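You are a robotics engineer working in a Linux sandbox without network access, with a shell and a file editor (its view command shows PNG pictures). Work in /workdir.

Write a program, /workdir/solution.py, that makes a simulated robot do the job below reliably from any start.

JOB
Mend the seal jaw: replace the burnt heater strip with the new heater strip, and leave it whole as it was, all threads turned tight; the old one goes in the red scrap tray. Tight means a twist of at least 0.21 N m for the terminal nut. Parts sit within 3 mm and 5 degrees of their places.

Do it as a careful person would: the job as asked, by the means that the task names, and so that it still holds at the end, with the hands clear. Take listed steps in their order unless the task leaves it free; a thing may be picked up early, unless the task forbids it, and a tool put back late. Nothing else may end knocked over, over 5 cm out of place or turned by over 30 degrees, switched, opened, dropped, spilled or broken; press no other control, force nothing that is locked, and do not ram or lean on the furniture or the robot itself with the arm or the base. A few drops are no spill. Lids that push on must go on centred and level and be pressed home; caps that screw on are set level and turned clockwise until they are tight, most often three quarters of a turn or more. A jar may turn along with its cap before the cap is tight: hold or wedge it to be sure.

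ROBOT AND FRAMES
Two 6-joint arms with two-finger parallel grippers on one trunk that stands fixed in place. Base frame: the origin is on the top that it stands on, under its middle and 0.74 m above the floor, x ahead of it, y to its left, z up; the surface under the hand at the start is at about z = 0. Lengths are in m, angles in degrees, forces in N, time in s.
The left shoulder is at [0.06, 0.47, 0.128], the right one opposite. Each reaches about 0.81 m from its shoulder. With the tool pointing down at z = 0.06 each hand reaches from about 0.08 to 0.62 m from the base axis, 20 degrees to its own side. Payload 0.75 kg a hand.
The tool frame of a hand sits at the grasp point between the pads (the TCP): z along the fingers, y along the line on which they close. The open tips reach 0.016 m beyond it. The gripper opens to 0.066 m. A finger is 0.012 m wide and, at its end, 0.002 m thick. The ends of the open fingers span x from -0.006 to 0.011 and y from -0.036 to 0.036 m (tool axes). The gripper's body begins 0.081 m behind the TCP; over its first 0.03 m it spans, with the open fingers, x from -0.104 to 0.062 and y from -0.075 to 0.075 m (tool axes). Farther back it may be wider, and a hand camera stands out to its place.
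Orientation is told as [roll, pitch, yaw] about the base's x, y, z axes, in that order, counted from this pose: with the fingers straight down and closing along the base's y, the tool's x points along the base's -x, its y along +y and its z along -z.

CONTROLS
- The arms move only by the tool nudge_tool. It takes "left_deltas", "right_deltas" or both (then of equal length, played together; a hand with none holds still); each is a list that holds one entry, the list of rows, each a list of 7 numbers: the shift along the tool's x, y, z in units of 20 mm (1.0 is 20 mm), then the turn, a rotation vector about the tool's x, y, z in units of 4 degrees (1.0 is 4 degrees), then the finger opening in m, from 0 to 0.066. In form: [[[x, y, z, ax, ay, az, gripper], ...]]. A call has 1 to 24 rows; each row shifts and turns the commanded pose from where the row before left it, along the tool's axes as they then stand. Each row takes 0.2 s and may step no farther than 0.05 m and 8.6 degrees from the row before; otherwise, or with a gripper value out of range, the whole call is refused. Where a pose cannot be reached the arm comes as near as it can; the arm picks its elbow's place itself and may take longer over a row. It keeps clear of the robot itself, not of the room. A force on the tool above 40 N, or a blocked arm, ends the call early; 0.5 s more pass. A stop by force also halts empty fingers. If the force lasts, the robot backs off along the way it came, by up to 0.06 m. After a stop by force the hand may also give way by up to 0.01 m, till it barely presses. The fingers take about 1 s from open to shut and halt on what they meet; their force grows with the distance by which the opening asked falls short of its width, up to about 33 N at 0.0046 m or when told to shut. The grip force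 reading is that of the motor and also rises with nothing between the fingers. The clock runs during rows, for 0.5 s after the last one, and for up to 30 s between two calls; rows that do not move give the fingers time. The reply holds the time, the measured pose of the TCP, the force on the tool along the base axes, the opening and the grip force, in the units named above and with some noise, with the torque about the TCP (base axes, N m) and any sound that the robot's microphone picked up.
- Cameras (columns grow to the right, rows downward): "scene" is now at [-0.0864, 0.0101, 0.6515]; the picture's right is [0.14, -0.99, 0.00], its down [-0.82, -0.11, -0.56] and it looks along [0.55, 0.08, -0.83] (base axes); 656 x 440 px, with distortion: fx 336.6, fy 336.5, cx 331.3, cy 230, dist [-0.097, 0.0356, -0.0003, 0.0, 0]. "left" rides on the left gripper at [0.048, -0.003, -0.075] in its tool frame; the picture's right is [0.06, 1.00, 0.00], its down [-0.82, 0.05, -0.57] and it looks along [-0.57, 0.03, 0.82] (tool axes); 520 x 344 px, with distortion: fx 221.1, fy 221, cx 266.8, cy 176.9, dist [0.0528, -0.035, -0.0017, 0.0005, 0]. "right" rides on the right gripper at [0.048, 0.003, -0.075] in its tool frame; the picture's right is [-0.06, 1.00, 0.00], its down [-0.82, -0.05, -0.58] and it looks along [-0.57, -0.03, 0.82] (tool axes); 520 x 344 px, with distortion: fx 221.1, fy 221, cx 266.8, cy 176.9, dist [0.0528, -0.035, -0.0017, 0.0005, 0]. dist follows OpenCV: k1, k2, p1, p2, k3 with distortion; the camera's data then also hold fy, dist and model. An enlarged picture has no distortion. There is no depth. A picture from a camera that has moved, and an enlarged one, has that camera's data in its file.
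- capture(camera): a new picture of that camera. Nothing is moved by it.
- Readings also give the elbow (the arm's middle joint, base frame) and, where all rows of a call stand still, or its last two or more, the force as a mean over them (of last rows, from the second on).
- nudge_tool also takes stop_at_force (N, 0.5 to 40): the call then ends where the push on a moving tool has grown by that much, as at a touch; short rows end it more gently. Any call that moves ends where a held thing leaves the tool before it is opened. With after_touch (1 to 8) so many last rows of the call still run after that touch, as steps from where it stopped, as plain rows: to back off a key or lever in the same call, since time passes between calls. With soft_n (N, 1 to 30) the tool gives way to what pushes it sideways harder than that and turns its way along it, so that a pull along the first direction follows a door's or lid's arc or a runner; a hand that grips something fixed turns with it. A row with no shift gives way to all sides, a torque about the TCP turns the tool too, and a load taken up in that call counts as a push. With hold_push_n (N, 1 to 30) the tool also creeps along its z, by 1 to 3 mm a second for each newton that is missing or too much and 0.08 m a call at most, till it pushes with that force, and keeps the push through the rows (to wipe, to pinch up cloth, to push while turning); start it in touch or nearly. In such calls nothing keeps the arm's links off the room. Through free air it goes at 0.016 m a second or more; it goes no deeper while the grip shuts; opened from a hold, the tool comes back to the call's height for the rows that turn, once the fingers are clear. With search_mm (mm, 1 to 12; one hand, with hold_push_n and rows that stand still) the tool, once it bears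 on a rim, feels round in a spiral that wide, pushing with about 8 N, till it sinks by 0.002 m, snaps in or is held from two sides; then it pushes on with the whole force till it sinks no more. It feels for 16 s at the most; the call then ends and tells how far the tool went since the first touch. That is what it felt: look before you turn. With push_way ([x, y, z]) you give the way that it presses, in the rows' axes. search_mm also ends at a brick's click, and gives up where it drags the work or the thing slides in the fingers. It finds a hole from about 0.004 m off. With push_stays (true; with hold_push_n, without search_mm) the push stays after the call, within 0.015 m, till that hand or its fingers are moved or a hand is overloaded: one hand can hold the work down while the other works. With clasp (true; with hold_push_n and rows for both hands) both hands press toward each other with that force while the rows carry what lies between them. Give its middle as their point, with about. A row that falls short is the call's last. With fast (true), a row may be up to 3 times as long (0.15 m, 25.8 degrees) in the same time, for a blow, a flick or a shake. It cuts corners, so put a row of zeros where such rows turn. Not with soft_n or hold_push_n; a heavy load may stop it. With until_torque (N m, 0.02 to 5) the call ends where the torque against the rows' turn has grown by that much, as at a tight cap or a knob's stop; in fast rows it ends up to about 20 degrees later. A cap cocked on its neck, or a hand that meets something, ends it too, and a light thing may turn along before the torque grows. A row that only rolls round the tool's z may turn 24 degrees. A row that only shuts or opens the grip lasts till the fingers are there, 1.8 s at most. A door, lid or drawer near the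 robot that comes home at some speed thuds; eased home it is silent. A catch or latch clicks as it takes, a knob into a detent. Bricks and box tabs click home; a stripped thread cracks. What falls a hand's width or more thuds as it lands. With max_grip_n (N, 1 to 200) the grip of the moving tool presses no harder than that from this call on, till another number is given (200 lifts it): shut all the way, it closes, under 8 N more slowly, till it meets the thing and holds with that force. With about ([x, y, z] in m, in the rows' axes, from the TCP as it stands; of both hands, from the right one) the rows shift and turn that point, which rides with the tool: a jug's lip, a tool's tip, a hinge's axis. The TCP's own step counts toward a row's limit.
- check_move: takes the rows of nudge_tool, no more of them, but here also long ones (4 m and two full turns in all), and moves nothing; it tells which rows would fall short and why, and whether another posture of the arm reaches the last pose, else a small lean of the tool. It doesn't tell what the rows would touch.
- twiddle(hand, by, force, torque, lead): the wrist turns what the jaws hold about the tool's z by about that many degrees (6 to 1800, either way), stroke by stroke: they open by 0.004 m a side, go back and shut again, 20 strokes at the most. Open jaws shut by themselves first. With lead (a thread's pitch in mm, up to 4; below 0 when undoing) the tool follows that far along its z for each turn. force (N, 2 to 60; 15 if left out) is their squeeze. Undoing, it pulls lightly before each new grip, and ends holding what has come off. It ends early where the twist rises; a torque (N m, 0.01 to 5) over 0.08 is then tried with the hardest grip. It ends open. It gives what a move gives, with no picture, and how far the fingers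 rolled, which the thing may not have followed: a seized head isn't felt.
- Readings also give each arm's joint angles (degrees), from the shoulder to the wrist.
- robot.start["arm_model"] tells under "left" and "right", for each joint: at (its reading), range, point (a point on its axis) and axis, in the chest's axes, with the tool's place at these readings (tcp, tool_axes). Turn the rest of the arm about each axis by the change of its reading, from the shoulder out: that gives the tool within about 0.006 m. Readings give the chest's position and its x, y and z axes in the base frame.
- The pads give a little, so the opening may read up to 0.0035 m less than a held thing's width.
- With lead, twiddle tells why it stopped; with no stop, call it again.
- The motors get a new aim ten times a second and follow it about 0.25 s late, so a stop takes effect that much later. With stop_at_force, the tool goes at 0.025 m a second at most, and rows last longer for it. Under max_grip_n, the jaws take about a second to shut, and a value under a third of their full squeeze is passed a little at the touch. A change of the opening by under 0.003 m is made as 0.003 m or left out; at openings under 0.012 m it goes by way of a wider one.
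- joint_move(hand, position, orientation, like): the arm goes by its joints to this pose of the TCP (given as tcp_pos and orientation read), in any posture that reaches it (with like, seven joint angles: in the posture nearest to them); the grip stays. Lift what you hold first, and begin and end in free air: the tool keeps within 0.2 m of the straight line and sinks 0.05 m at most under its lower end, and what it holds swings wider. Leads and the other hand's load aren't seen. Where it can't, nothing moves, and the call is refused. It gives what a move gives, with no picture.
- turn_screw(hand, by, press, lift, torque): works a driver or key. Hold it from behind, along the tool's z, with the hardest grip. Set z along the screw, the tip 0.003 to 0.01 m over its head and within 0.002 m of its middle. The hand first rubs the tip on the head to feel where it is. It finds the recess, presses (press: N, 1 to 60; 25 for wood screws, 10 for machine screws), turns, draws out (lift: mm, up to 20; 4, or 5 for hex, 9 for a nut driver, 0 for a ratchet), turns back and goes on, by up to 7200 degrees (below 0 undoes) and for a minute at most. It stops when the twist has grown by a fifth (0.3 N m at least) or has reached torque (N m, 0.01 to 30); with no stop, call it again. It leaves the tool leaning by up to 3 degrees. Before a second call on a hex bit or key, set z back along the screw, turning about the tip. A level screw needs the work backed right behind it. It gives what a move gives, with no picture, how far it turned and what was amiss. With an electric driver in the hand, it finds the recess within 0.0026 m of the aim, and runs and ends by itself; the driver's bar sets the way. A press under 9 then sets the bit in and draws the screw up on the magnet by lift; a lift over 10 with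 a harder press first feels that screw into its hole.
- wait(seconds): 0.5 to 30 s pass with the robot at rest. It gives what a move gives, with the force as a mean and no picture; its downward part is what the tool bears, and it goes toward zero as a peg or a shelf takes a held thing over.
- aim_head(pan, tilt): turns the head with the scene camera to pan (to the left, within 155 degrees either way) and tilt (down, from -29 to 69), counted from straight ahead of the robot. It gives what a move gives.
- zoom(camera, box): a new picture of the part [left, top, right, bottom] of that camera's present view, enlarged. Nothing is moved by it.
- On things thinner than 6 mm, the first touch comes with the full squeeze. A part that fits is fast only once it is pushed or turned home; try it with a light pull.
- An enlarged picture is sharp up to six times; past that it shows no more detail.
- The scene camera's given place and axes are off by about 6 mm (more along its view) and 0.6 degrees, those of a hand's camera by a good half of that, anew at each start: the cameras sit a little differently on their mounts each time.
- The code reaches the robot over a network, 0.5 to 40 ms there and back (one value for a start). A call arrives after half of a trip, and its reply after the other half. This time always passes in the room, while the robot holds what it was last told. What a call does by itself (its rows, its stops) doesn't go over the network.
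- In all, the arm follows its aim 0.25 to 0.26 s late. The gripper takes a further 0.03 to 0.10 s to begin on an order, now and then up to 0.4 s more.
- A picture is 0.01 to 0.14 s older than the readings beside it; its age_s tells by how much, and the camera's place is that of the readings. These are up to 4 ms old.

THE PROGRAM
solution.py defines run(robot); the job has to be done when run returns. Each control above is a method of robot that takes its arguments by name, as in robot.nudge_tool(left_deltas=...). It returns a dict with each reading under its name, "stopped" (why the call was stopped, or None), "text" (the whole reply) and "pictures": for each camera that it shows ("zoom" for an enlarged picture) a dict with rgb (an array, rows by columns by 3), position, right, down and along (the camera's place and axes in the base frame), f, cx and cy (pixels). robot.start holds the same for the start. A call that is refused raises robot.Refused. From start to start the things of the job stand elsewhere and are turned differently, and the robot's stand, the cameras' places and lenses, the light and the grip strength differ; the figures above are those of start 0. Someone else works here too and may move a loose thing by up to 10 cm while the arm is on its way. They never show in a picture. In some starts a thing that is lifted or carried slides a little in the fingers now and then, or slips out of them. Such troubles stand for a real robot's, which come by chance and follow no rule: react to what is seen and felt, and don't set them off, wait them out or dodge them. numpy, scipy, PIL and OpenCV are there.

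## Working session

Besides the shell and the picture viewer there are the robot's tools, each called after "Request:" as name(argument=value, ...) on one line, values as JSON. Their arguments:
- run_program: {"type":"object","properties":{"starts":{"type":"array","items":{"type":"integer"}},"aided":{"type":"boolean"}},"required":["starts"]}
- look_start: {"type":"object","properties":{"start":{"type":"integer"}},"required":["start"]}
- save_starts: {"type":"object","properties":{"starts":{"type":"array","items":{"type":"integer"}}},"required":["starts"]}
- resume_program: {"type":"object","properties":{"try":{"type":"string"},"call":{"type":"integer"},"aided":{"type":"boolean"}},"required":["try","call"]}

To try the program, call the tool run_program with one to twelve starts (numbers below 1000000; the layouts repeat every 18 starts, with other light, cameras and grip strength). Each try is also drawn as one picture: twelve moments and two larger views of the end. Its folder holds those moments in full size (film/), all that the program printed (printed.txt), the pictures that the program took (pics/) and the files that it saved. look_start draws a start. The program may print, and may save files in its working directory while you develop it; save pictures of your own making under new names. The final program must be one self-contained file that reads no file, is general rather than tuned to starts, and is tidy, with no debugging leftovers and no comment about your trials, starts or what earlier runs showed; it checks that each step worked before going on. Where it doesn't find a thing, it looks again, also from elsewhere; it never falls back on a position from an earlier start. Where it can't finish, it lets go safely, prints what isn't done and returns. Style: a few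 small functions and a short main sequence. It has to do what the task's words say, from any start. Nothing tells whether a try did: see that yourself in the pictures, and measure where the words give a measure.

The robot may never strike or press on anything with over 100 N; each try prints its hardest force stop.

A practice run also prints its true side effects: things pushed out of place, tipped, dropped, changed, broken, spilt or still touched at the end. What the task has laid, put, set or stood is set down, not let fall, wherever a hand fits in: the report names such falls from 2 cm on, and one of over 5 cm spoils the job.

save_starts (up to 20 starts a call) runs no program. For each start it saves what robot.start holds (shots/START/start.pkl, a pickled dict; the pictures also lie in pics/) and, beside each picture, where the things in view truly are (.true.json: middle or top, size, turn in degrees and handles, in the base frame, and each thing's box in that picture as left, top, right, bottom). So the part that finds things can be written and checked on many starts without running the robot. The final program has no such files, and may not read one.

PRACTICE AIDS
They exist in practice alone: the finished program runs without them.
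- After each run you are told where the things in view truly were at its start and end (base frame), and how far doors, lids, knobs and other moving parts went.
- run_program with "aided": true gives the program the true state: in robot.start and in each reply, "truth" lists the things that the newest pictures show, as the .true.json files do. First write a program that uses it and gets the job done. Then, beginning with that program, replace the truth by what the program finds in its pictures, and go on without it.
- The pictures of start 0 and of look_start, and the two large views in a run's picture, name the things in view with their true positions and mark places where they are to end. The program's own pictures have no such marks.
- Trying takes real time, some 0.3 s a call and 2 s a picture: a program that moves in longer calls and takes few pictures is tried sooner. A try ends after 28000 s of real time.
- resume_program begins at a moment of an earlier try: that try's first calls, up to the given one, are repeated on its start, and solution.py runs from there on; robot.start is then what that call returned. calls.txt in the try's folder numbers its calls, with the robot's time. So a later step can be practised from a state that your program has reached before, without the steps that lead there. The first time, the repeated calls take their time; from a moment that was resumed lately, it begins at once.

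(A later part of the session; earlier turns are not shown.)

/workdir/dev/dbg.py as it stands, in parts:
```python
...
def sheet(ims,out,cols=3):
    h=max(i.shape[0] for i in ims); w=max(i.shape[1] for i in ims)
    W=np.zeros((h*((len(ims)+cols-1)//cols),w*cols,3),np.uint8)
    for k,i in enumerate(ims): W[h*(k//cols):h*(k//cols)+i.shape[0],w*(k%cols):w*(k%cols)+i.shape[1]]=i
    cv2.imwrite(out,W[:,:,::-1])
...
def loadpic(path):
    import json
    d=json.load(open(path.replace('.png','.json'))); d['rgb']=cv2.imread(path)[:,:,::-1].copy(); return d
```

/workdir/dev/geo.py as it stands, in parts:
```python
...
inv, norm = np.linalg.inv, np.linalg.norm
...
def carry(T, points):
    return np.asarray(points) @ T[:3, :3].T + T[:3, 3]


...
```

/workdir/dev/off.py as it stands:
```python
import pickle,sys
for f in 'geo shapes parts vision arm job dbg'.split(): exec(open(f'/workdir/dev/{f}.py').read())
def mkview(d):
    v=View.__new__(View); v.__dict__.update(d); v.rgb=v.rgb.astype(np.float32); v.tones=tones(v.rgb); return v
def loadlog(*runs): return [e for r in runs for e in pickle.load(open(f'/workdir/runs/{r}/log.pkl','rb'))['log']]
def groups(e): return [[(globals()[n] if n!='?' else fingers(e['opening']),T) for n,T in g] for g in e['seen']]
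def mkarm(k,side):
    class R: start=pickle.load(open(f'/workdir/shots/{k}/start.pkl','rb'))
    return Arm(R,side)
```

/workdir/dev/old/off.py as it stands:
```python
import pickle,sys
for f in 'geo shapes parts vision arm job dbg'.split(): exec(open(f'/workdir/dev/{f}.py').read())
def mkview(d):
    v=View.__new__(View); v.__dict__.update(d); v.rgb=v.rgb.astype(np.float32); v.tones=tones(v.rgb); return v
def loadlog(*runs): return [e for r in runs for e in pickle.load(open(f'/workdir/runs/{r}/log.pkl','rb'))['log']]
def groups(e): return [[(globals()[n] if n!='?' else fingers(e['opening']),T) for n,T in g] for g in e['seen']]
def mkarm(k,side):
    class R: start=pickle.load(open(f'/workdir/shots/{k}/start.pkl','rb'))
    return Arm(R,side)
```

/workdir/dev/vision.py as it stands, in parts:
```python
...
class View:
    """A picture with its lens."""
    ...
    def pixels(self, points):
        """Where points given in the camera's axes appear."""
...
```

Request:
run_program(starts=[121,108,110,111,113,115], aided=true)

```text
start 121: the program ran to its end; ended at 875 s after 775 calls; force stops 0; side effects: sj burnt is still touched; picture: runs/035_start121/film.png
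truly, at the start (base frame, m): new heater strip middle [0.204, -0.191, 0.005], turned -114.0 degrees; seal cover middle [0.3, -0.1, 0.047], turned -90.0 degrees; clamp frame middle [0.3, -0.1, 0.05], turned -90.0 degrees; ceramic bush middle [0.3, 0.0, 0.06], turned -90.0 degrees; ceramic bush middle [0.3, -0.2, 0.06], turned -90.0 degrees; terminal nut middle [0.3, 0.0, 0.073], turned -90.0 degrees; terminal nut middle [0.3, -0.2, 0.073], turned -90.0 degrees; red scrap tray top [0.41, 0.18, 0.004], turned -90.0 degrees; leaflet middle [0.572, -0.205, 0.133], turned -83.0 degrees; red scrap tray middle [0.41, 0.18, 0.015], turned -90.0 degrees
truly, at the end (base frame, m): new heater strip middle [0.204, -0.191, 0.005], turned -114.0 degrees; seal cover middle [0.405, -0.212, 0.011], turned -89.0 degrees; clamp frame middle [0.354, -0.429, 0.004], turned -179.0 degrees; ceramic bush middle [0.332, 0.048, 0.009], turned -55.0 degrees; ceramic bush middle [0.302, -0.313, 0.006], turned -90.0 degrees; terminal nut middle [0.297, 0.116, 0.008], turned -116.0 degrees; terminal nut middle [0.319, -0.375, 0.008], turned 57.0 degrees; burnt heater strip middle [0.286, -0.101, 0.041], turned -82.0 degrees; red scrap tray middle [0.41, 0.18, 0.015], turned -90.0 degrees; leaflet middle [0.572, -0.205, 0.133], turned -83.0 degrees
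Mishap: the left bush is not in the fingers.
Mishap: the right nut is not in the fingers.
Mishap: the frame is not in the fingers.
Mishap: the frame is lost.
Mishap: the frame is not where it was.
Mishap: the frame is not in the fingers.
Mishap: something lies where the frame was to go.
Mishap: something lies where the frame was to go.
Mishap: the burnt strip is not in the fingers.
Mishap: the burnt strip is stuck.
Mishap: the burnt strip is lost.
Mishap: the burnt strip is lost.
Mishap: a place is out of reach.
Mishap: a place is out of reach.
Mishap: a place is out of reach.
Mishap: a place is out of reach.
Mishap: a place is out of reach.
Mishap: a place is out of reach.
Mishap: a place is out of reach.
Mishap: a place is out of reach.
Mishap: a place is out of reach.
Mishap: a place is out of reach.
Not done: put the burnt strip in the scrap tray; put on the new strip; put on the cover; put on the frame; put on the right bush; put on the left bush; put on the right nut; put on the left nut; check that the burnt strip is still in the tray
cost {'joint_move': (2, 2, 2), 'nudge_tool': (243, 839, 676), 'capture': (107, 114, 0), 'zoom': (394, 560, 0), 'aim_head': (29, 49, 197)} real 1892

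start 108: the program ran to its end; ended at 419 s after 298 calls; force stops 0; side effects: sj nut1 is still touched; picture: runs/035_start108/film.png
truly, at the start (base frame, m): new heater strip middle [0.148, -0.249, 0.005], turned -117.0 degrees; seal cover middle [0.15, 0.05, 0.047], turned -90.0 degrees; clamp frame middle [0.15, 0.05, 0.05], turned -90.0 degrees; terminal nut middle [0.15, 0.15, 0.073], turned -90.0 degrees; terminal nut middle [0.15, -0.05, 0.073], turned -90.0 degrees; red scrap tray top [0.26, 0.33, 0.004], turned -90.0 degrees; leaflet middle [0.446, -0.069, 0.133], turned -83.0 degrees; red scrap tray middle [0.26, 0.33, 0.015], turned -90.0 degrees
truly, at the end (base frame, m): new heater strip middle [0.265, 0.002, 0.005], turned -89.0 degrees; seal cover middle [0.15, 0.05, 0.047], turned -90.0 degrees; clamp frame middle [0.15, 0.05, 0.05], turned -90.0 degrees; ceramic bush middle [0.153, 0.141, 0.063], turned 176.0 degrees; ceramic bush middle [0.15, -0.05, 0.06], turned -90.0 degrees; terminal nut middle [0.13, 0.328, 0.008], turned -60.0 degrees; terminal nut middle [0.15, -0.05, 0.079], turned -13.0 degrees; red scrap tray top [0.26, 0.33, 0.004], turned -90.0 degrees; red scrap tray middle [0.26, 0.33, 0.015], turned -90.0 degrees; leaflet middle [0.446, -0.069, 0.133], turned -83.0 degrees
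Mishap: the new strip is not in the fingers.
Mishap: the new strip is not in the fingers.
Mishap: the left nut is not in the fingers.
Mishap: the left bush is not in the fingers.
Mishap: the right nut is not in the fingers.
Mishap: the right nut is not in the fingers.
Mishap: the right arm was stopped on its way.
Mishap: the right arm was stopped on its way.
Mishap: the right arm was stopped on its way.
Mishap: the right arm was stopped on its way.
Mishap: the right arm was stopped on its way.
Mishap: the right arm was stopped on its way.
Mishap: the right arm was stopped on its way.
Mishap: the right arm was stopped on its way.
Mishap: the right arm was stopped on its way.
Mishap: the right arm was stopped on its way.
Mishap: the right arm was stopped on its way.
Mishap: the right arm was stopped on its way.
Not done: take off the right nut; take off the right bush; take off the frame; take off the cover; put the burnt strip in the scrap tray; put on the new strip; put on the cover; put on the frame; put on the right bush; put on the left bush; put on the right nut; put on the left nut; check that the burnt strip is still in the tray
cost {'joint_move': (2, 2, 2), 'nudge_tool': (158, 524, 389), 'capture': (41, 47, 0), 'zoom': (74, 104, 0), 'aim_head': (9, 14, 27), 'wait': (1, 2, 2)} real 803

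start 110: the program ran to its end; ended at 685 s after 649 calls; force stops 0; side effects: none; picture: runs/035_start110/film.png
truly, at the start (base frame, m): new heater strip middle [0.164, -0.077, 0.005], turned -39.0 degrees; seal cover middle [0.3, 0.05, 0.047], turned -90.0 degrees; clamp frame middle [0.3, 0.05, 0.05], turned -90.0 degrees; ceramic bush middle [0.3, 0.15, 0.06], turned -90.0 degrees; terminal nut middle [0.3, 0.15, 0.073], turned -90.0 degrees; terminal nut middle [0.3, -0.05, 0.073], turned -90.0 degrees; red scrap tray top [0.41, 0.33, 0.004], turned -90.0 degrees; red scrap tray middle [0.41, 0.33, 0.015], turned -90.0 degrees; leaflet middle [0.636, -0.008, 0.133], turned -98.0 degrees
truly, at the end (base frame, m): seal cover middle [0.3, 0.049, 0.047], turned -90.0 degrees; clamp frame middle [0.3, 0.049, 0.05], turned -90.0 degrees; ceramic bush middle [0.303, 0.329, 0.006], turned -90.0 degrees; ceramic bush middle [0.3, -0.051, 0.06], turned -79.0 degrees; terminal nut middle [0.3, 0.271, 0.008], turned -111.0 degrees; terminal nut middle [0.304, -0.166, 0.008], turned 38.0 degrees; burnt heater strip middle [0.407, 0.327, 0.009], turned -90.0 degrees; red scrap tray top [0.404, 0.33, 0.004], turned -90.0 degrees; red scrap tray middle [0.404, 0.33, 0.015], turned -90.0 degrees
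Mishap: the left nut is not in the fingers.
Mishap: the right nut is not in the fingers.
Mishap: the right bush is not in the fingers.
Mishap: the burnt strip is not in the fingers.
Mishap: the cover is not in the fingers.
Mishap: the right bush is not where it was.
Mishap: the right bush lay out of reach.
Mishap: the right bush lay out of reach.
Mishap: the right bush lay out of reach.
Mishap: the right bush lay out of reach.
Mishap: the right bush lay out of reach.
Mishap: the right bush lay out of reach.
Not done: put on the right bush; put on the left bush; put on the right nut; put on the left nut; check that the burnt strip is still in the tray
cost {'joint_move': (2, 2, 2), 'nudge_tool': (240, 827, 597), 'capture': (104, 118, 0), 'zoom': (281, 311, 0), 'aim_head': (22, 35, 87)} real 1487

start 111: the program ran to its end; ended at 958 s after 880 calls; force stops 0; side effects: none; picture: runs/035_start111/film.png
truly, at the start (base frame, m): new heater strip middle [0.213, -0.291, 0.005], turned 44.0 degrees; seal cover middle [0.2, -0.1, 0.047], turned -90.0 degrees; clamp frame middle [0.2, -0.1, 0.05], turned -90.0 degrees; terminal nut middle [0.2, 0.0, 0.073], turned -90.0 degrees; terminal nut middle [0.2, -0.2, 0.073], turned -90.0 degrees; red scrap tray top [0.31, 0.18, 0.004], turned -90.0 degrees; leaflet middle [0.522, -0.058, 0.133], turned -87.0 degrees; red scrap tray middle [0.31, 0.18, 0.015], turned -90.0 degrees
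truly, at the end (base frame, m): new heater strip middle [0.221, -0.299, 0.011], turned 44.0 degrees; seal cover middle [0.32, -0.357, 0.011], turned -90.0 degrees; clamp frame middle [0.356, -0.123, 0.004], turned -90.0 degrees; ceramic bush middle [0.42, 0.214, 0.006], turned -90.0 degrees; ceramic bush middle [0.289, -0.161, 0.006], turned -90.0 degrees; terminal nut middle [0.215, 0.109, 0.008], turned -105.0 degrees; terminal nut middle [0.385, -0.301, 0.008], turned 42.0 degrees; burnt heater strip middle [0.309, 0.183, 0.009], turned -89.0 degrees; red scrap tray top [0.31, 0.18, 0.004], turned -90.0 degrees; red scrap tray middle [0.31, 0.18, 0.015], turned -90.0 degrees; leaflet middle [0.522, -0.058, 0.133], turned -87.0 degrees
Mishap: the left nut is not in the fingers.
Mishap: the frame is not in the fingers.
Mishap: the frame is not in the fingers.
Mishap: the cover is not in the fingers.
Mishap: the cover is not in the fingers.
Mishap: the burnt strip is not in the fingers.
Mishap: the burnt strip is not in the fingers.
Mishap: the burnt strip is not in the fingers.
Mishap: the new strip is not in the fingers.
Mishap: the new strip is not where it was.
Mishap: the new strip is not where it was.
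Mishap: the new strip is not where it was.
Mishap: the new strip is not where it was.
Mishap: the new strip is not where it was.
Mishap: the new strip is not where it was.
Not done: put on the new strip; put on the cover; put on the frame; put on the right bush; put on the left bush; put on the right nut; put on the left nut; check that the burnt strip is still in the tray
cost {'joint_move': (5, 5, 4), 'nudge_tool': (286, 963, 791), 'capture': (136, 142, 0), 'zoom': (420, 547, 0), 'aim_head': (30, 46, 158), 'wait': (3, 5, 4)} real 2036

start 113: the program ran to its end; ended at 762 s after 664 calls; force stops 0; side effects: none; picture: runs/035_start113/film.png
truly, at the start (base frame, m): new heater strip middle [0.207, -0.283, 0.005], turned -167.0 degrees; seal cover middle [0.25, 0.05, 0.047], turned -90.0 degrees; clamp frame middle [0.25, 0.05, 0.05], turned -90.0 degrees; ceramic bush middle [0.25, 0.15, 0.06], turned -90.0 degrees; ceramic bush middle [0.25, -0.05, 0.06], turned -90.0 degrees; terminal nut middle [0.25, 0.15, 0.073], turned -90.0 degrees; terminal nut middle [0.25, -0.05, 0.073], turned -90.0 degrees; red scrap tray top [0.36, 0.33, 0.004], turned -90.0 degrees; red scrap tray middle [0.36, 0.33, 0.015], turned -90.0 degrees; leaflet middle [0.583, -0.009, 0.133], turned -91.0 degrees
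truly, at the end (base frame, m): new heater strip middle [0.249, 0.05, 0.041], turned -90.0 degrees; seal cover middle [0.25, 0.05, 0.047], turned -90.0 degrees; clamp frame middle [0.249, 0.051, 0.05], turned -90.0 degrees; ceramic bush middle [0.222, 0.201, 0.009], turned -95.0 degrees; ceramic bush middle [0.25, -0.05, 0.06], turned -90.0 degrees; terminal nut middle [0.258, 0.272, 0.008], turned 5.0 degrees; terminal nut middle [0.247, -0.165, 0.008], turned 40.0 degrees; burnt heater strip middle [0.361, 0.334, 0.009], turned -90.0 degrees; red scrap tray top [0.36, 0.33, 0.004], turned -90.0 degrees; red scrap tray middle [0.36, 0.33, 0.015], turned -90.0 degrees
Mishap: the left nut is not in the fingers.
Mishap: the left bush is not in the fingers.
Mishap: the frame is not in the fingers.
Mishap: the cover is not in the fingers.
Mishap: the burnt strip is not in the fingers.
Mishap: the left bush lay out of reach.
Mishap: the left bush lay out of reach.
Mishap: the left bush lay out of reach.
Mishap: the left bush lay out of reach.
Mishap: the left bush lay out of reach.
Mishap: the left bush lay out of reach.
Mishap: the left bush lay out of reach.
Not done: put on the left bush; put on the right nut; put on the left nut; check that the burnt strip is still in the tray
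cost {'joint_move': (2, 2, 2), 'nudge_tool': (273, 872, 674), 'capture': (111, 119, 0), 'zoom': (259, 284, 0), 'aim_head': (19, 27, 85)} real 1499

start 115: the program ran to its end; ended at 1038 s after 727 calls; force stops 0; side effects: none; picture: runs/035_start115/film.png
truly, at the start (base frame, m): new heater strip middle [0.282, -0.257, 0.005], turned -158.0 degrees; seal cover middle [0.3, 0.0, 0.047], turned -90.0 degrees; clamp frame middle [0.3, 0.0, 0.05], turned -90.0 degrees; ceramic bush middle [0.3, 0.1, 0.06], turned -90.0 degrees; ceramic bush middle [0.3, -0.1, 0.06], turned -90.0 degrees; terminal nut middle [0.3, 0.1, 0.073], turned -90.0 degrees; terminal nut middle [0.3, -0.1, 0.073], turned -90.0 degrees; red scrap tray top [0.41, 0.28, 0.004], turned -90.0 degrees; red scrap tray middle [0.41, 0.28, 0.015], turned -90.0 degrees; leaflet middle [0.656, 0.071, 0.133], turned -87.0 degrees
truly, at the end (base frame, m): seal cover middle [0.3, 0.0, 0.047], turned -90.0 degrees; clamp frame middle [0.3, 0.001, 0.05], turned -90.0 degrees; ceramic bush middle [0.3, 0.101, 0.06], turned 160.0 degrees; ceramic bush middle [0.3, -0.099, 0.06], turned -92.0 degrees; terminal nut middle [0.3, 0.1, 0.073], turned 0.0 degrees; terminal nut middle [0.3, -0.1, 0.073], turned 9.0 degrees; burnt heater strip middle [0.403, 0.285, 0.009], turned 91.0 degrees; red scrap tray top [0.403, 0.28, 0.004], turned -90.0 degrees; red scrap tray middle [0.403, 0.28, 0.015], turned -90.0 degrees
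Mishap: the left nut is not in the fingers.
Mishap: the left bush is not in the fingers.
Mishap: the scrap tray is not where it was.
Mishap: the burnt strip is not in the fingers.
Mishap: the cover is not in the fingers.
Mishap: the right bush is not in the fingers.
Mishap: the left bush is not in the fingers.
right nut: 0.46 N m
left nut: 0.55 N m
The seal jaw is mended.
cost {'joint_move': (6, 8, 5), 'nudge_tool': (409, 1387, 1010), 'capture': (115, 121, 0), 'zoom': (187, 175, 0), 'aim_head': (9, 10, 20), 'wait': (1, 1, 2)} real 1851
```

```bash
cd /workdir; for s in 121 108 110; do echo "--- $s"; grep -E "^(TROUBLE|DROP|SLIP|!!|spot|found|hand over|raked)" runs/035_start$s/notes.txt | sed -e "s/np.float64//g; s/array//g; s/'terminal nut', //g; s/'ceramic bush', //g; s/(the readings.*//" | cut -c1-250 | uniq | head -48; done
```

```text
--- 121
spot scrap tray (([404.85, 166.4 ,  -1.03]), (-0.12249483166693113))
spot new strip (([ 195.65, -203.55,    0.41]), (-24.625673298319835))
DROP 85 left bush at [294. -13.  89.] now [([0.332, 0.048, 0.009], -55.0, 90), ([0.3, -0.2, 0.06], -90.0, 0)]
TROUBLE 86 the left bush is not in the fingers
spot left bush (([ 642.1 , -132.48,    0.08]), (-0.015626206525915565))
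DROP 143 right nut at [ 311. -386.   91.] now [([0.297, 0.116, 0.008], -116.0, 0), ([0.319, -0.375, 0.008], 57.0, 0)]
TROUBLE 144 the right nut is not in the fingers
spot left bush (([ 642.1 , -132.46,    0.08]), (-0.007989026512210085))
spot right nut (([ 310.82, -389.22,   -0.69]), (0.11510514475726003))
DROP 200 frame at [ 292. -113.   64.] now [('clamp frame', [0.3, -0.101, 0.05], -90.0, 0)]
TROUBLE 201 the frame is not in the fingers
spot frame None
spot left bush (([ 642.1 , -132.47,    0.08]), (-0.014304527135085239))
spot frame None
TROUBLE 243 the frame is lost
spot frame None
spot left bush (([ 642.1 , -132.68,    0.07]), (-0.018266793119580016))
spot frame None
found on jaw [-1.7  -2.47 16.43 -6.89 -0.32 -0.73]
TROUBLE 292 the frame is not where it was
spot frame None
spot left bush (([ 642.15, -132.64,    0.08]), (-0.030752198485327526))
spot frame None
found on jaw [-1.35  1.85 12.88 -6.95 -0.22 -0.44]
TROUBLE 347 the frame is not in the fingers
spot frame None
spot left bush (([ 642.19, -132.52,    0.07]), (-0.027927908932534256))
spot frame None
found on jaw [ 0.48 -1.77 -1.12  1.31 -0.07  0.45]
TROUBLE 417 something lies where the frame was to go
TROUBLE 423 something lies where the frame was to go
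DROP 514 burnt strip at [ 292. -112.   56.] now [('burnt heater strip', [0.3, -0.1, 0.041], -90.0, 0)]
TROUBLE 515 the burnt strip is not in the fingers
spot burnt strip None
found on jaw [-0.21  0.12  1.37 -0.67 -0.06  0.  ]
TROUBLE 629 the burnt strip is stuck
spot burnt strip None
spot left bush None
spot burnt strip None
TROUBLE 673 the burnt strip is lost
spot burnt strip None
spot left bush None
spot burnt strip None
TROUBLE 717 the burnt strip is lost
spot burnt strip None
found on jaw [-15.26  -0.22  16.95 -10.44  -0.93   8.55]
TROUBLE 775 a place is out of reach
--- 108
spot scrap tray (([268.85, 330.26,   2.47]), (-0.8594278827808365))
spot new strip (([ 148.22, -247.86,   -1.17]), (-27.96481865194901))
hand over new strip right [ 0.  0. 16.] [ 0. -0. 90.] 45.32251958170298
DROP 34 new strip at [198. -50.  85.] now [('new heater strip', [0.197, -0.052, 0.005], -93.0, 0)]
TROUBLE 35 the new strip is not in the fingers
spot new strip (([199.88, -50.23,   0.62]), (-3.6294551132819257))
hand over new strip right [  0. -45.  16.] [ 0. -0. 90.] 4.193712072790152
DROP 61 new strip at [198. -52.   9.] now [('new heater strip', [0.197, -0.052, 0.005], -92.0, 0)]
TROUBLE 62 the new strip is not in the fingers
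spot new strip (([199.91, -50.91,   0.53]), (-3.4217012268246147))
hand over new strip right [  0. -45.  16.] [ 0. -0. 90.] 5.039887476882843
DROP 146 left nut at [157. 153.  97.] now [([0.13, 0.328, 0.008], -60.0, 0), ([0.15, -0.05, 0.073], -90.0, 0)]
TROUBLE 147 the left nut is not in the fingers
spot left nut (([139.27, 331.38,  -0.38]), (-0.07346112471477408))
DROP 166 left bush at [157. 151.  78.] now [([0.153, 0.141, 0.063], 176.0, 90), ([0.15, -0.05, 0.06], -90.0, 0)]
TROUBLE 167 the left bush is not in the fingers
spot left bush (([ 664.93, -295.71,    0.03]), (-0.06146307942983))
DROP 225 right nut at [153. -48.  92.] now [([0.13, 0.328, 0.008], -60.0, 0), ([0.15, -0.05, 0.079], 31.0, 0)]
TROUBLE 226 the right nut is not in the fingers
spot right nut None
found on jaw [-0.12  0.17 -0.85 -0.55  0.19 -0.03]
!! 268 ['time: 406.4', "right joints allow a turn about the tool's z of: [140.0, 0.0]", 'stopped in row 5 (right hand): the held thing left the tool; the commanded pose is now the measured one']
SLIP right nut from [153.07 -47.87  72.  ] at [129.32 -45.43  74.57] now [([0.13, 0.328, 0.008], -60.0, 0), ([0.15, -0.05, 0.079], -30.0, 0)]
TROUBLE 272 the right nut is not in the fingers
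!! 274 ['time: 409.8', "right hand out of reach, approached as far as the arm can: row 1 (row 1: the arm would meet the robot's body; short by 0.04 m and 2.0 degrees)", "right joints allow a turn about the tool's z of: [140.0, 0.0]"]
TROUBLE 274 the right arm was stopped on its way
!! 275 ['time: 410.6', "right hand out of reach, approached as far as the arm can: row 1 (row 1: the arm would meet the robot's body; short by 0.041 m and 2.0 degrees)", "right joints allow a turn about the tool's z of: [140.0, 0.0]"]
TROUBLE 275 the right arm was stopped on its way
!! 276 ['time: 411.4', "right hand out of reach, approached as far as the arm can: row 1 (row 1: the arm would meet the robot's body; short by 0.041 m and 2.0 degrees)", "right joints allow a turn about the tool's z of: [140.0, 0.0]"]
TROUBLE 276 the right arm was stopped on its way
!! 277 ['time: 412.3', "right hand out of reach, approached as far as the arm can: row 1 (row 1: the arm would meet the robot's body; short by 0.039 m and 2.0 degrees)", "right joints allow a turn about the tool's z of: [140.0, 0.0]"]
TROUBLE 277 the right arm was stopped on its way
!! 278 ['time: 413.1', "right hand out of reach, approached as far as the arm can: row 1 (row 1: the arm would meet the robot's body; short by 0.041 m and 2.0 degrees)", "right joints allow a turn about the tool's z of: [140.0, 0.0]"]
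TROUBLE 278 the right arm was stopped on its way
!! 279 ['time: 413.9', "right hand out of reach, approached as far as the arm can: row 1 (row 1: the arm would meet the robot's body; short by 0.039 m and 2.0 degrees)", "right joints allow a turn about the tool's z of: [140.0, 0.0]"]
TROUBLE 279 the right arm was stopped on its way
!! 280 ['time: 414.7', "right hand out of reach, approached as far as the arm can: row 1 (row 1: the arm would meet the robot's body; short by 0.039 m and 2.0 degrees)", "right joints allow a turn about the tool's z of: [140.0, 0.0]"]
TROUBLE 280 the right arm was stopped on its way
!! 281 ['time: 415.6', "right hand out of reach, approached as far as the arm can: row 1 (row 1: the arm would meet the robot's body; short by 0.041 m and 2.0 degrees)", "right joints allow a turn about the tool's z of: [140.0, 0.0]"]
TROUBLE 281 the right arm was stopped on its way
!! 282 ['time: 416.4', "right hand out of reach, approached as far as the arm can: row 1 (row 1: the arm would meet the robot's body; short by 0.04 m and 2.0 degrees)", "right joints allow a turn about the tool's z of: [140.0, 0.0]"]
TROUBLE 282 the right arm was stopped on its way
!! 283 ['time: 417.2', "right hand out of reach, approached as far as the arm can: row 1 (row 1: the arm would meet the robot's body; short by 0.04 m and 2.0 degrees)", "right joints allow a turn about the tool's z of: [140.0, 0.0]"]
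TROUBLE 283 the right arm was stopped on its way
!! 284 ['time: 418.0', "right hand out of reach, approached as far as the arm can: row 1 (row 1: the arm would meet the robot's body; short by 0.04 m and 2.0 degrees)", "right joints allow a turn about the tool's z of: [140.0, 0.0]"]
TROUBLE 284 the right arm was stopped on its way
!! 285 ['time: 418.9', "right hand out of reach, approached as far as the arm can: row 1 (row 1: the arm would meet the robot's body; short by 0.039 m and 2.0 degrees)", "right joints allow a turn about the tool's z of: [140.0, 0.0]"]
TROUBLE 285 the right arm was stopped on its way
--- 110
spot scrap tray (([416.87, 336.47,   1.09]), (-0.012869133118812827))
spot new strip (([168.31, -70.89,  -0.36]), (51.25672422568827))
DROP 63 left nut at [306. 183.  94.] now [([0.3, 0.271, 0.008], -111.0, 0), ([0.3, -0.05, 0.073], -90.0, 0)]
TROUBLE 64 the left nut is not in the fingers
spot left nut (([305.8 , 277.63,  -0.33]), (-0.1140945736734344))
DROP 137 right nut at [ 309. -159.   67.] now [([0.3, 0.271, 0.008], -111.0, 0), ([0.304, -0.166, 0.008], 38.0, 0)]
TROUBLE 138 the right nut is not in the fingers
spot right nut (([ 307.93, -160.98,   -0.89]), (0.15120123944242797))
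DROP 162 right bush at [305. -44.  77.] now [([0.303, 0.329, 0.006], -90.0, 0), ([0.299, -0.05, 0.06], -78.0, 0)]
TROUBLE 163 the right bush is not in the fingers
spot right bush None
spot right bush (([ 597.15, -184.59,   -0.02]), (-0.045768487278825494))
DROP 292 burnt strip at [306.  56.  71.] now [('burnt heater strip', [0.3, 0.051, 0.041], -90.0, 0)]
TROUBLE 293 the burnt strip is not in the fingers
spot burnt strip None
found on jaw [ 0.08  0.68  1.29  0.67 -0.03 -0.  ]
DROP 450 cover at [407.  70.  39.] now [('seal cover', [0.402, 0.062, 0.011], -90.0, 0)]
TROUBLE 451 the cover is not in the fingers
spot cover (([407.69,  67.39,  -0.98]), (-0.6380548051260255))
hand over right bush right [-1.42 -5.29 18.7 ] [ 13.08 -17.05  74.19] 195.48147703260878
TROUBLE 535 the right bush is not where it was
spot right bush None
spot right bush (([ 670.65, -126.07,    0.04]), (-0.011243343524110671))
TROUBLE 558 the right bush lay out of reach
spot right bush None
TROUBLE 575 the right bush lay out of reach
spot right bush None
TROUBLE 592 the right bush lay out of reach
spot right bush None
TROUBLE 609 the right bush lay out of reach
spot right bush None
spot right bush (([ 670.67, -126.04,    0.01]), (-0.015855150182886753))
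TROUBLE 632 the right bush lay out of reach
spot right bush None
TROUBLE 649 the right bush lay out of reach
```

```bash
cd /workdir; for s in 111 113 115; do echo "--- $s"; grep -E "^(TROUBLE|DROP|SLIP|!!|spot|found|hand over|raked)" runs/035_start$s/notes.txt | sed -e "s/np.float64//g; s/array//g; s/'terminal nut', //g; s/'ceramic bush', //g; s/(the readings.*//" | cut -c1-230 | uniq | head -48; done
```

```text
--- 111
spot scrap tray (([314.92, 188.39,   0.58]), (0.1378115655003565))
spot new strip (([ 218.91, -284.29,   -0.75]), (-45.54230557961671))
DROP 63 left nut at [228. 116.  92.] now [([0.215, 0.109, 0.008], -105.0, 0), ([0.2, -0.2, 0.073], -90.0, 0)]
TROUBLE 64 the left nut is not in the fingers
spot left nut (([219.28, 116.61,   0.37]), (-0.020583805366758152))
!! 184 ['time: 329.4', "right joints allow a turn about the tool's z of: [190.0, -150.0]", 'stopped in row 4 (right hand): the held thing left the tool; the commanded pose is now the measured one']
SLIP frame from [204.53 -92.56  77.47] at [205.15 -92.22  88.21] now [('clamp frame', [0.2, -0.1, 0.05], -90.0, 0)]
TROUBLE 189 the frame is not in the fingers
spot frame None
found on jaw [-0.06 -0.3   0.09  0.07  0.07 -0.22]
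DROP 247 frame at [204. -93.  64.] now [('clamp frame', [0.2, -0.1, 0.05], -90.0, 0)]
TROUBLE 248 the frame is not in the fingers
spot frame None
found on jaw [ 0.09  0.04 -4.03  1.97 -0.22  0.19]
!! 334 ['time: 468.3', "right joints allow a turn about the tool's z of: [190.0, -150.0]", 'stopped in row 5 (right hand): the held thing left the tool; the commanded pose is now the measured one']
SLIP cover from [204.95 -93.08  36.  ] at [205.31 -92.11  82.79] now [('seal cover', [0.202, -0.1, 0.047], -90.0, 0)]
TROUBLE 339 the cover is not in the fingers
spot cover None
found on jaw [ 2.04  0.62 -0.96  0.19 -0.38  0.  ]
DROP 393 cover at [206. -91.  66.] now [('seal cover', [0.201, -0.099, 0.047], -90.0, 0)]
TROUBLE 394 the cover is not in the fingers
spot cover None
found on jaw [ 0.82  1.29 -0.88  0.18 -0.18 -0.29]
DROP 478 burnt strip at [204. -93.  45.] now [('burnt heater strip', [0.2, -0.099, 0.041], -90.0, 0)]
TROUBLE 479 the burnt strip is not in the fingers
spot burnt strip None
found on jaw [-0.11  0.17  1.58 -0.63  0.12 -0.3 ]
DROP 542 burnt strip at [205. -93.  44.] now [('burnt heater strip', [0.2, -0.099, 0.041], -90.0, 0)]
TROUBLE 543 the burnt strip is not in the fingers
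spot burnt strip None
found on jaw [ 0.21  0.29  1.4  -0.52  0.1  -0.07]
DROP 606 burnt strip at [204. -93.  44.] now [('burnt heater strip', [0.199, -0.099, 0.041], -90.0, 0)]
TROUBLE 607 the burnt strip is not in the fingers
spot burnt strip None
found on jaw [-0.57  0.18  1.36 -0.56  0.04  0.12]
!! 747 ['time: 860.9', "right joints allow a turn about the tool's z of: [170.0, -180.0]", 'stopped in row 8 (right hand): the held thing left the tool; the commanded pose is now the measured one']
SLIP new strip from [ 218.92 -284.88    0.  ] at [ 219.27 -284.1    77.97] now [('new heater strip', [0.221, -0.299, 0.011], 44.0, 90), ('burnt heater strip', [0.309, 0.183, 0.009], -89.0, 0)]
TROUBLE 752 the new strip is not in the fingers
spot new strip (([ 226.27, -293.42,    0.45]), (-46.248959603845734))
TROUBLE 774 the new strip is not where it was
spot new strip (([ 226.24, -293.46,    0.37]), (-46.240363084105304))
TROUBLE 795 the new strip is not where it was
spot new strip (([ 226.32, -293.34,    0.42]), (-46.23706881186982))
TROUBLE 816 the new strip is not where it was
spot new strip (([ 226.21, -293.45,    0.41]), (-46.25867121400817))
TROUBLE 837 the new strip is not where it was
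spot new strip (([ 226.33, -293.25,    0.49]), (-46.23319493643323))
TROUBLE 858 the new strip is not where it was
--- 113
spot scrap tray (([352.48, 334.8 ,   3.14]), (0.3592081212442951))
spot new strip (([ 198.85, -278.07,   -1.67]), (-77.19236399333583))
DROP 66 left nut at [243. 212.  97.] now [([0.258, 0.272, 0.008], 5.0, 0), ([0.25, -0.05, 0.073], -90.0, 0)]
TROUBLE 67 the left nut is not in the fingers
spot left nut (([251.79, 277.51,  -0.07]), (0.2244774514082286))
DROP 87 left bush at [217. 204.  90.] now [([0.222, 0.201, 0.009], -95.0, 90), ([0.25, -0.05, 0.06], -90.0, 0)]
TROUBLE 88 the left bush is not in the fingers
spot left bush None
spot left bush (([ 670.88, -188.1 ,    0.11]), (-0.020551733741092468))
DROP 205 frame at [243.  55.  60.] now [('clamp frame', [0.25, 0.049, 0.05], -90.0, 0)]
TROUBLE 206 the frame is not in the fingers
spot frame None
found on jaw [-0.09 -0.78 -0.44 -0.38 -0.08 -0.21]
DROP 299 cover at [347.  66.  45.] now [('seal cover', [0.354, 0.062, 0.011], -90.0, 0)]
TROUBLE 300 the cover is not in the fingers
spot cover (([346.01,  66.12,  -1.35]), (0.08520072099839016))
DROP 337 burnt strip at [242.  55.  48.] now [('burnt heater strip', [0.25, 0.051, 0.041], -90.0, 0)]
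TROUBLE 338 the burnt strip is not in the fingers
spot burnt strip None
found on jaw [-0.43  0.96  1.25  0.6   0.01 -0.08]
TROUBLE 621 the left bush lay out of reach
TROUBLE 629 the left bush lay out of reach
TROUBLE 636 the left bush lay out of reach
TROUBLE 643 the left bush lay out of reach
TROUBLE 650 the left bush lay out of reach
TROUBLE 657 the left bush lay out of reach
TROUBLE 664 the left bush lay out of reach
--- 115
spot scrap tray (([401.21, 277.9 ,  -1.9 ]), (-0.03167052188144353))
spot new strip (([ 271.2 , -259.55,   -0.18]), (-68.22574353677564))
DROP 64 left nut at [292. 217.  33.] now [([0.302, 0.219, 0.008], -104.0, 0), ([0.3, -0.1, 0.073], -90.0, 0)]
TROUBLE 65 the left nut is not in the fingers
spot left nut (([291.42, 217.56,  -0.5 ]), (0.055011050184363613))
DROP 86 left bush at [231. 200.  27.] now [([0.241, 0.201, 0.006], -90.0, 0), ([0.3, -0.1, 0.06], -90.0, 0)]
TROUBLE 87 the left bush is not in the fingers
spot left bush (([230.54, 199.63,  -0.77]), (-0.06602843350020238))
TROUBLE 282 the scrap tray is not where it was
!! 284 ['time: 434.1', "left joints allow a turn about the tool's z of: [80.0, -270.0]", 'heard: thud', 'stopped in row 13 (left hand): the held thing left the tool; the commanded pose is now the measured one']
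SLIP burnt strip from [401.26 280.23  74.91] at [200.2  250.84  48.5 ] now [('new heater strip', [0.282, -0.257, 0.005], -158.0, 0), ('burnt heater strip', [0.206, 0.251, 0.005], -150.0, 0)]
TROUBLE 289 the burnt strip is not in the fingers
spot burnt strip (([195.39, 249.52,  -0.06]), (-60.45901314388046))
DROP 387 cover at [ 190. -150.   43.] now [('seal cover', [0.2, -0.147, 0.011], -86.0, 0)]
TROUBLE 388 the cover is not in the fingers
spot cover (([ 189.01, -149.32,   -0.  ]), (3.9389028698681345))
DROP 485 right bush at [ 370. -165.   47.] now [([0.241, 0.201, 0.006], -90.0, 0), ([0.418, -0.163, 0.006], -94.0, 0)]
TROUBLE 486 the right bush is not in the fingers
spot right bush (([ 407.54, -165.71,   -0.94]), (-0.014568029183974353))
DROP 540 left bush at [289. 100.  73.] now [([0.281, 0.193, 0.006], 158.0, 180), ([0.3, -0.099, 0.06], -92.0, 0)]
TROUBLE 541 the left bush is not in the fingers
spot left bush (([269.84, 191.07,  -0.63]), (0.007930455652553549))
hand over left bush left [ 0.  0. 18.] [  -0.   -0. -120.] 5.957787920226256
!! 619 ['time: 798.9', "right joints allow a turn about the tool's z of: [200.0, -140.0]", 'the right tool went since the first touch: [-0.0008, -0.0014, -0.0025]', 'stopped in row 1 (right hand): it sank and bears again, or is he
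!! 649 ['time: 884.1', "right joints allow a turn about the tool's z of: [150.0, -190.0]", 'stopped in row 4 (right hand): the torque grew by the amount asked; the commanded pose is now the measured one']
!! 712 ['time: 1018.2', "left joints allow a turn about the tool's z of: [200.0, -150.0]", 'stopped in row 7 (left hand): the torque grew by the amount asked; the commanded pose is now the measured one']
```

```bash
cd /workdir/dev; cat > t32.py <<'E'
exec(open('off.py').read())
import glob,re
ims=[]
for run,call,at in (('035_start121',86,(332,48,9)),('035_start108',167,(153,141,63)),('035_start113',88,(222,201,9)),('035_start111',752,(221,-299,11)),('035_start110',163,(300,-50,60)),('035_start121',86,(642,-132,6))):
    pics=sorted(glob.glob(f'../runs/{run}/pics/*.png')); calls=[l.split() for l in open(f'../runs/{run}/calls.txt')]
    calls=[c for c in calls if c[0].isdigit()]
    n=sum(c[3] in('capture','zoom') for c in calls if int(c[0])<=call)
    print(run,len(pics),sum(c[3] in('capture','zoom') for c in calls),n)
    extra=len(pics)-sum(c[3] in('capture','zoom') for c in calls)
    later=[p for p in pics[n+extra:] if p.endswith('scene.png')]
    v=View(loadpic(later[0])); c=v.pixels(carry(inv(v.told),[at]))[0].round().astype(int); print(later[0],c)
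    im=cv2.resize(v.rgb[c[1]-40:c[1]+40,c[0]-60:c[0]+60].astype(np.uint8),None,fx=4,fy=4,interpolation=cv2.INTER_CUBIC); ims.append(im)
    hand=[p for p in pics[:n+extra] if p.endswith(('left.png','right.png'))][-1]; ims.append(loadpic(hand)['rgb'])
sheet(ims,'../pics/m.png',4)
E
python3 t32.py
```

```text
035_start121 504 501 23
../runs/035_start121/pics/114_scene.png [310 223]
035_start108 118 115 65
../runs/035_start108/pics/201_scene.png [250 291]
035_start113 373 370 25
../runs/035_start113/pics/116_scene.png [228 269]
035_start111 559 556 448
../runs/035_start111/pics/798_scene.png [477 267]
035_start110 388 385 45
../runs/035_start110/pics/201_scene.png [352 223]
035_start121 504 501 23
../runs/035_start121/pics/114_scene.png [379 131]
```

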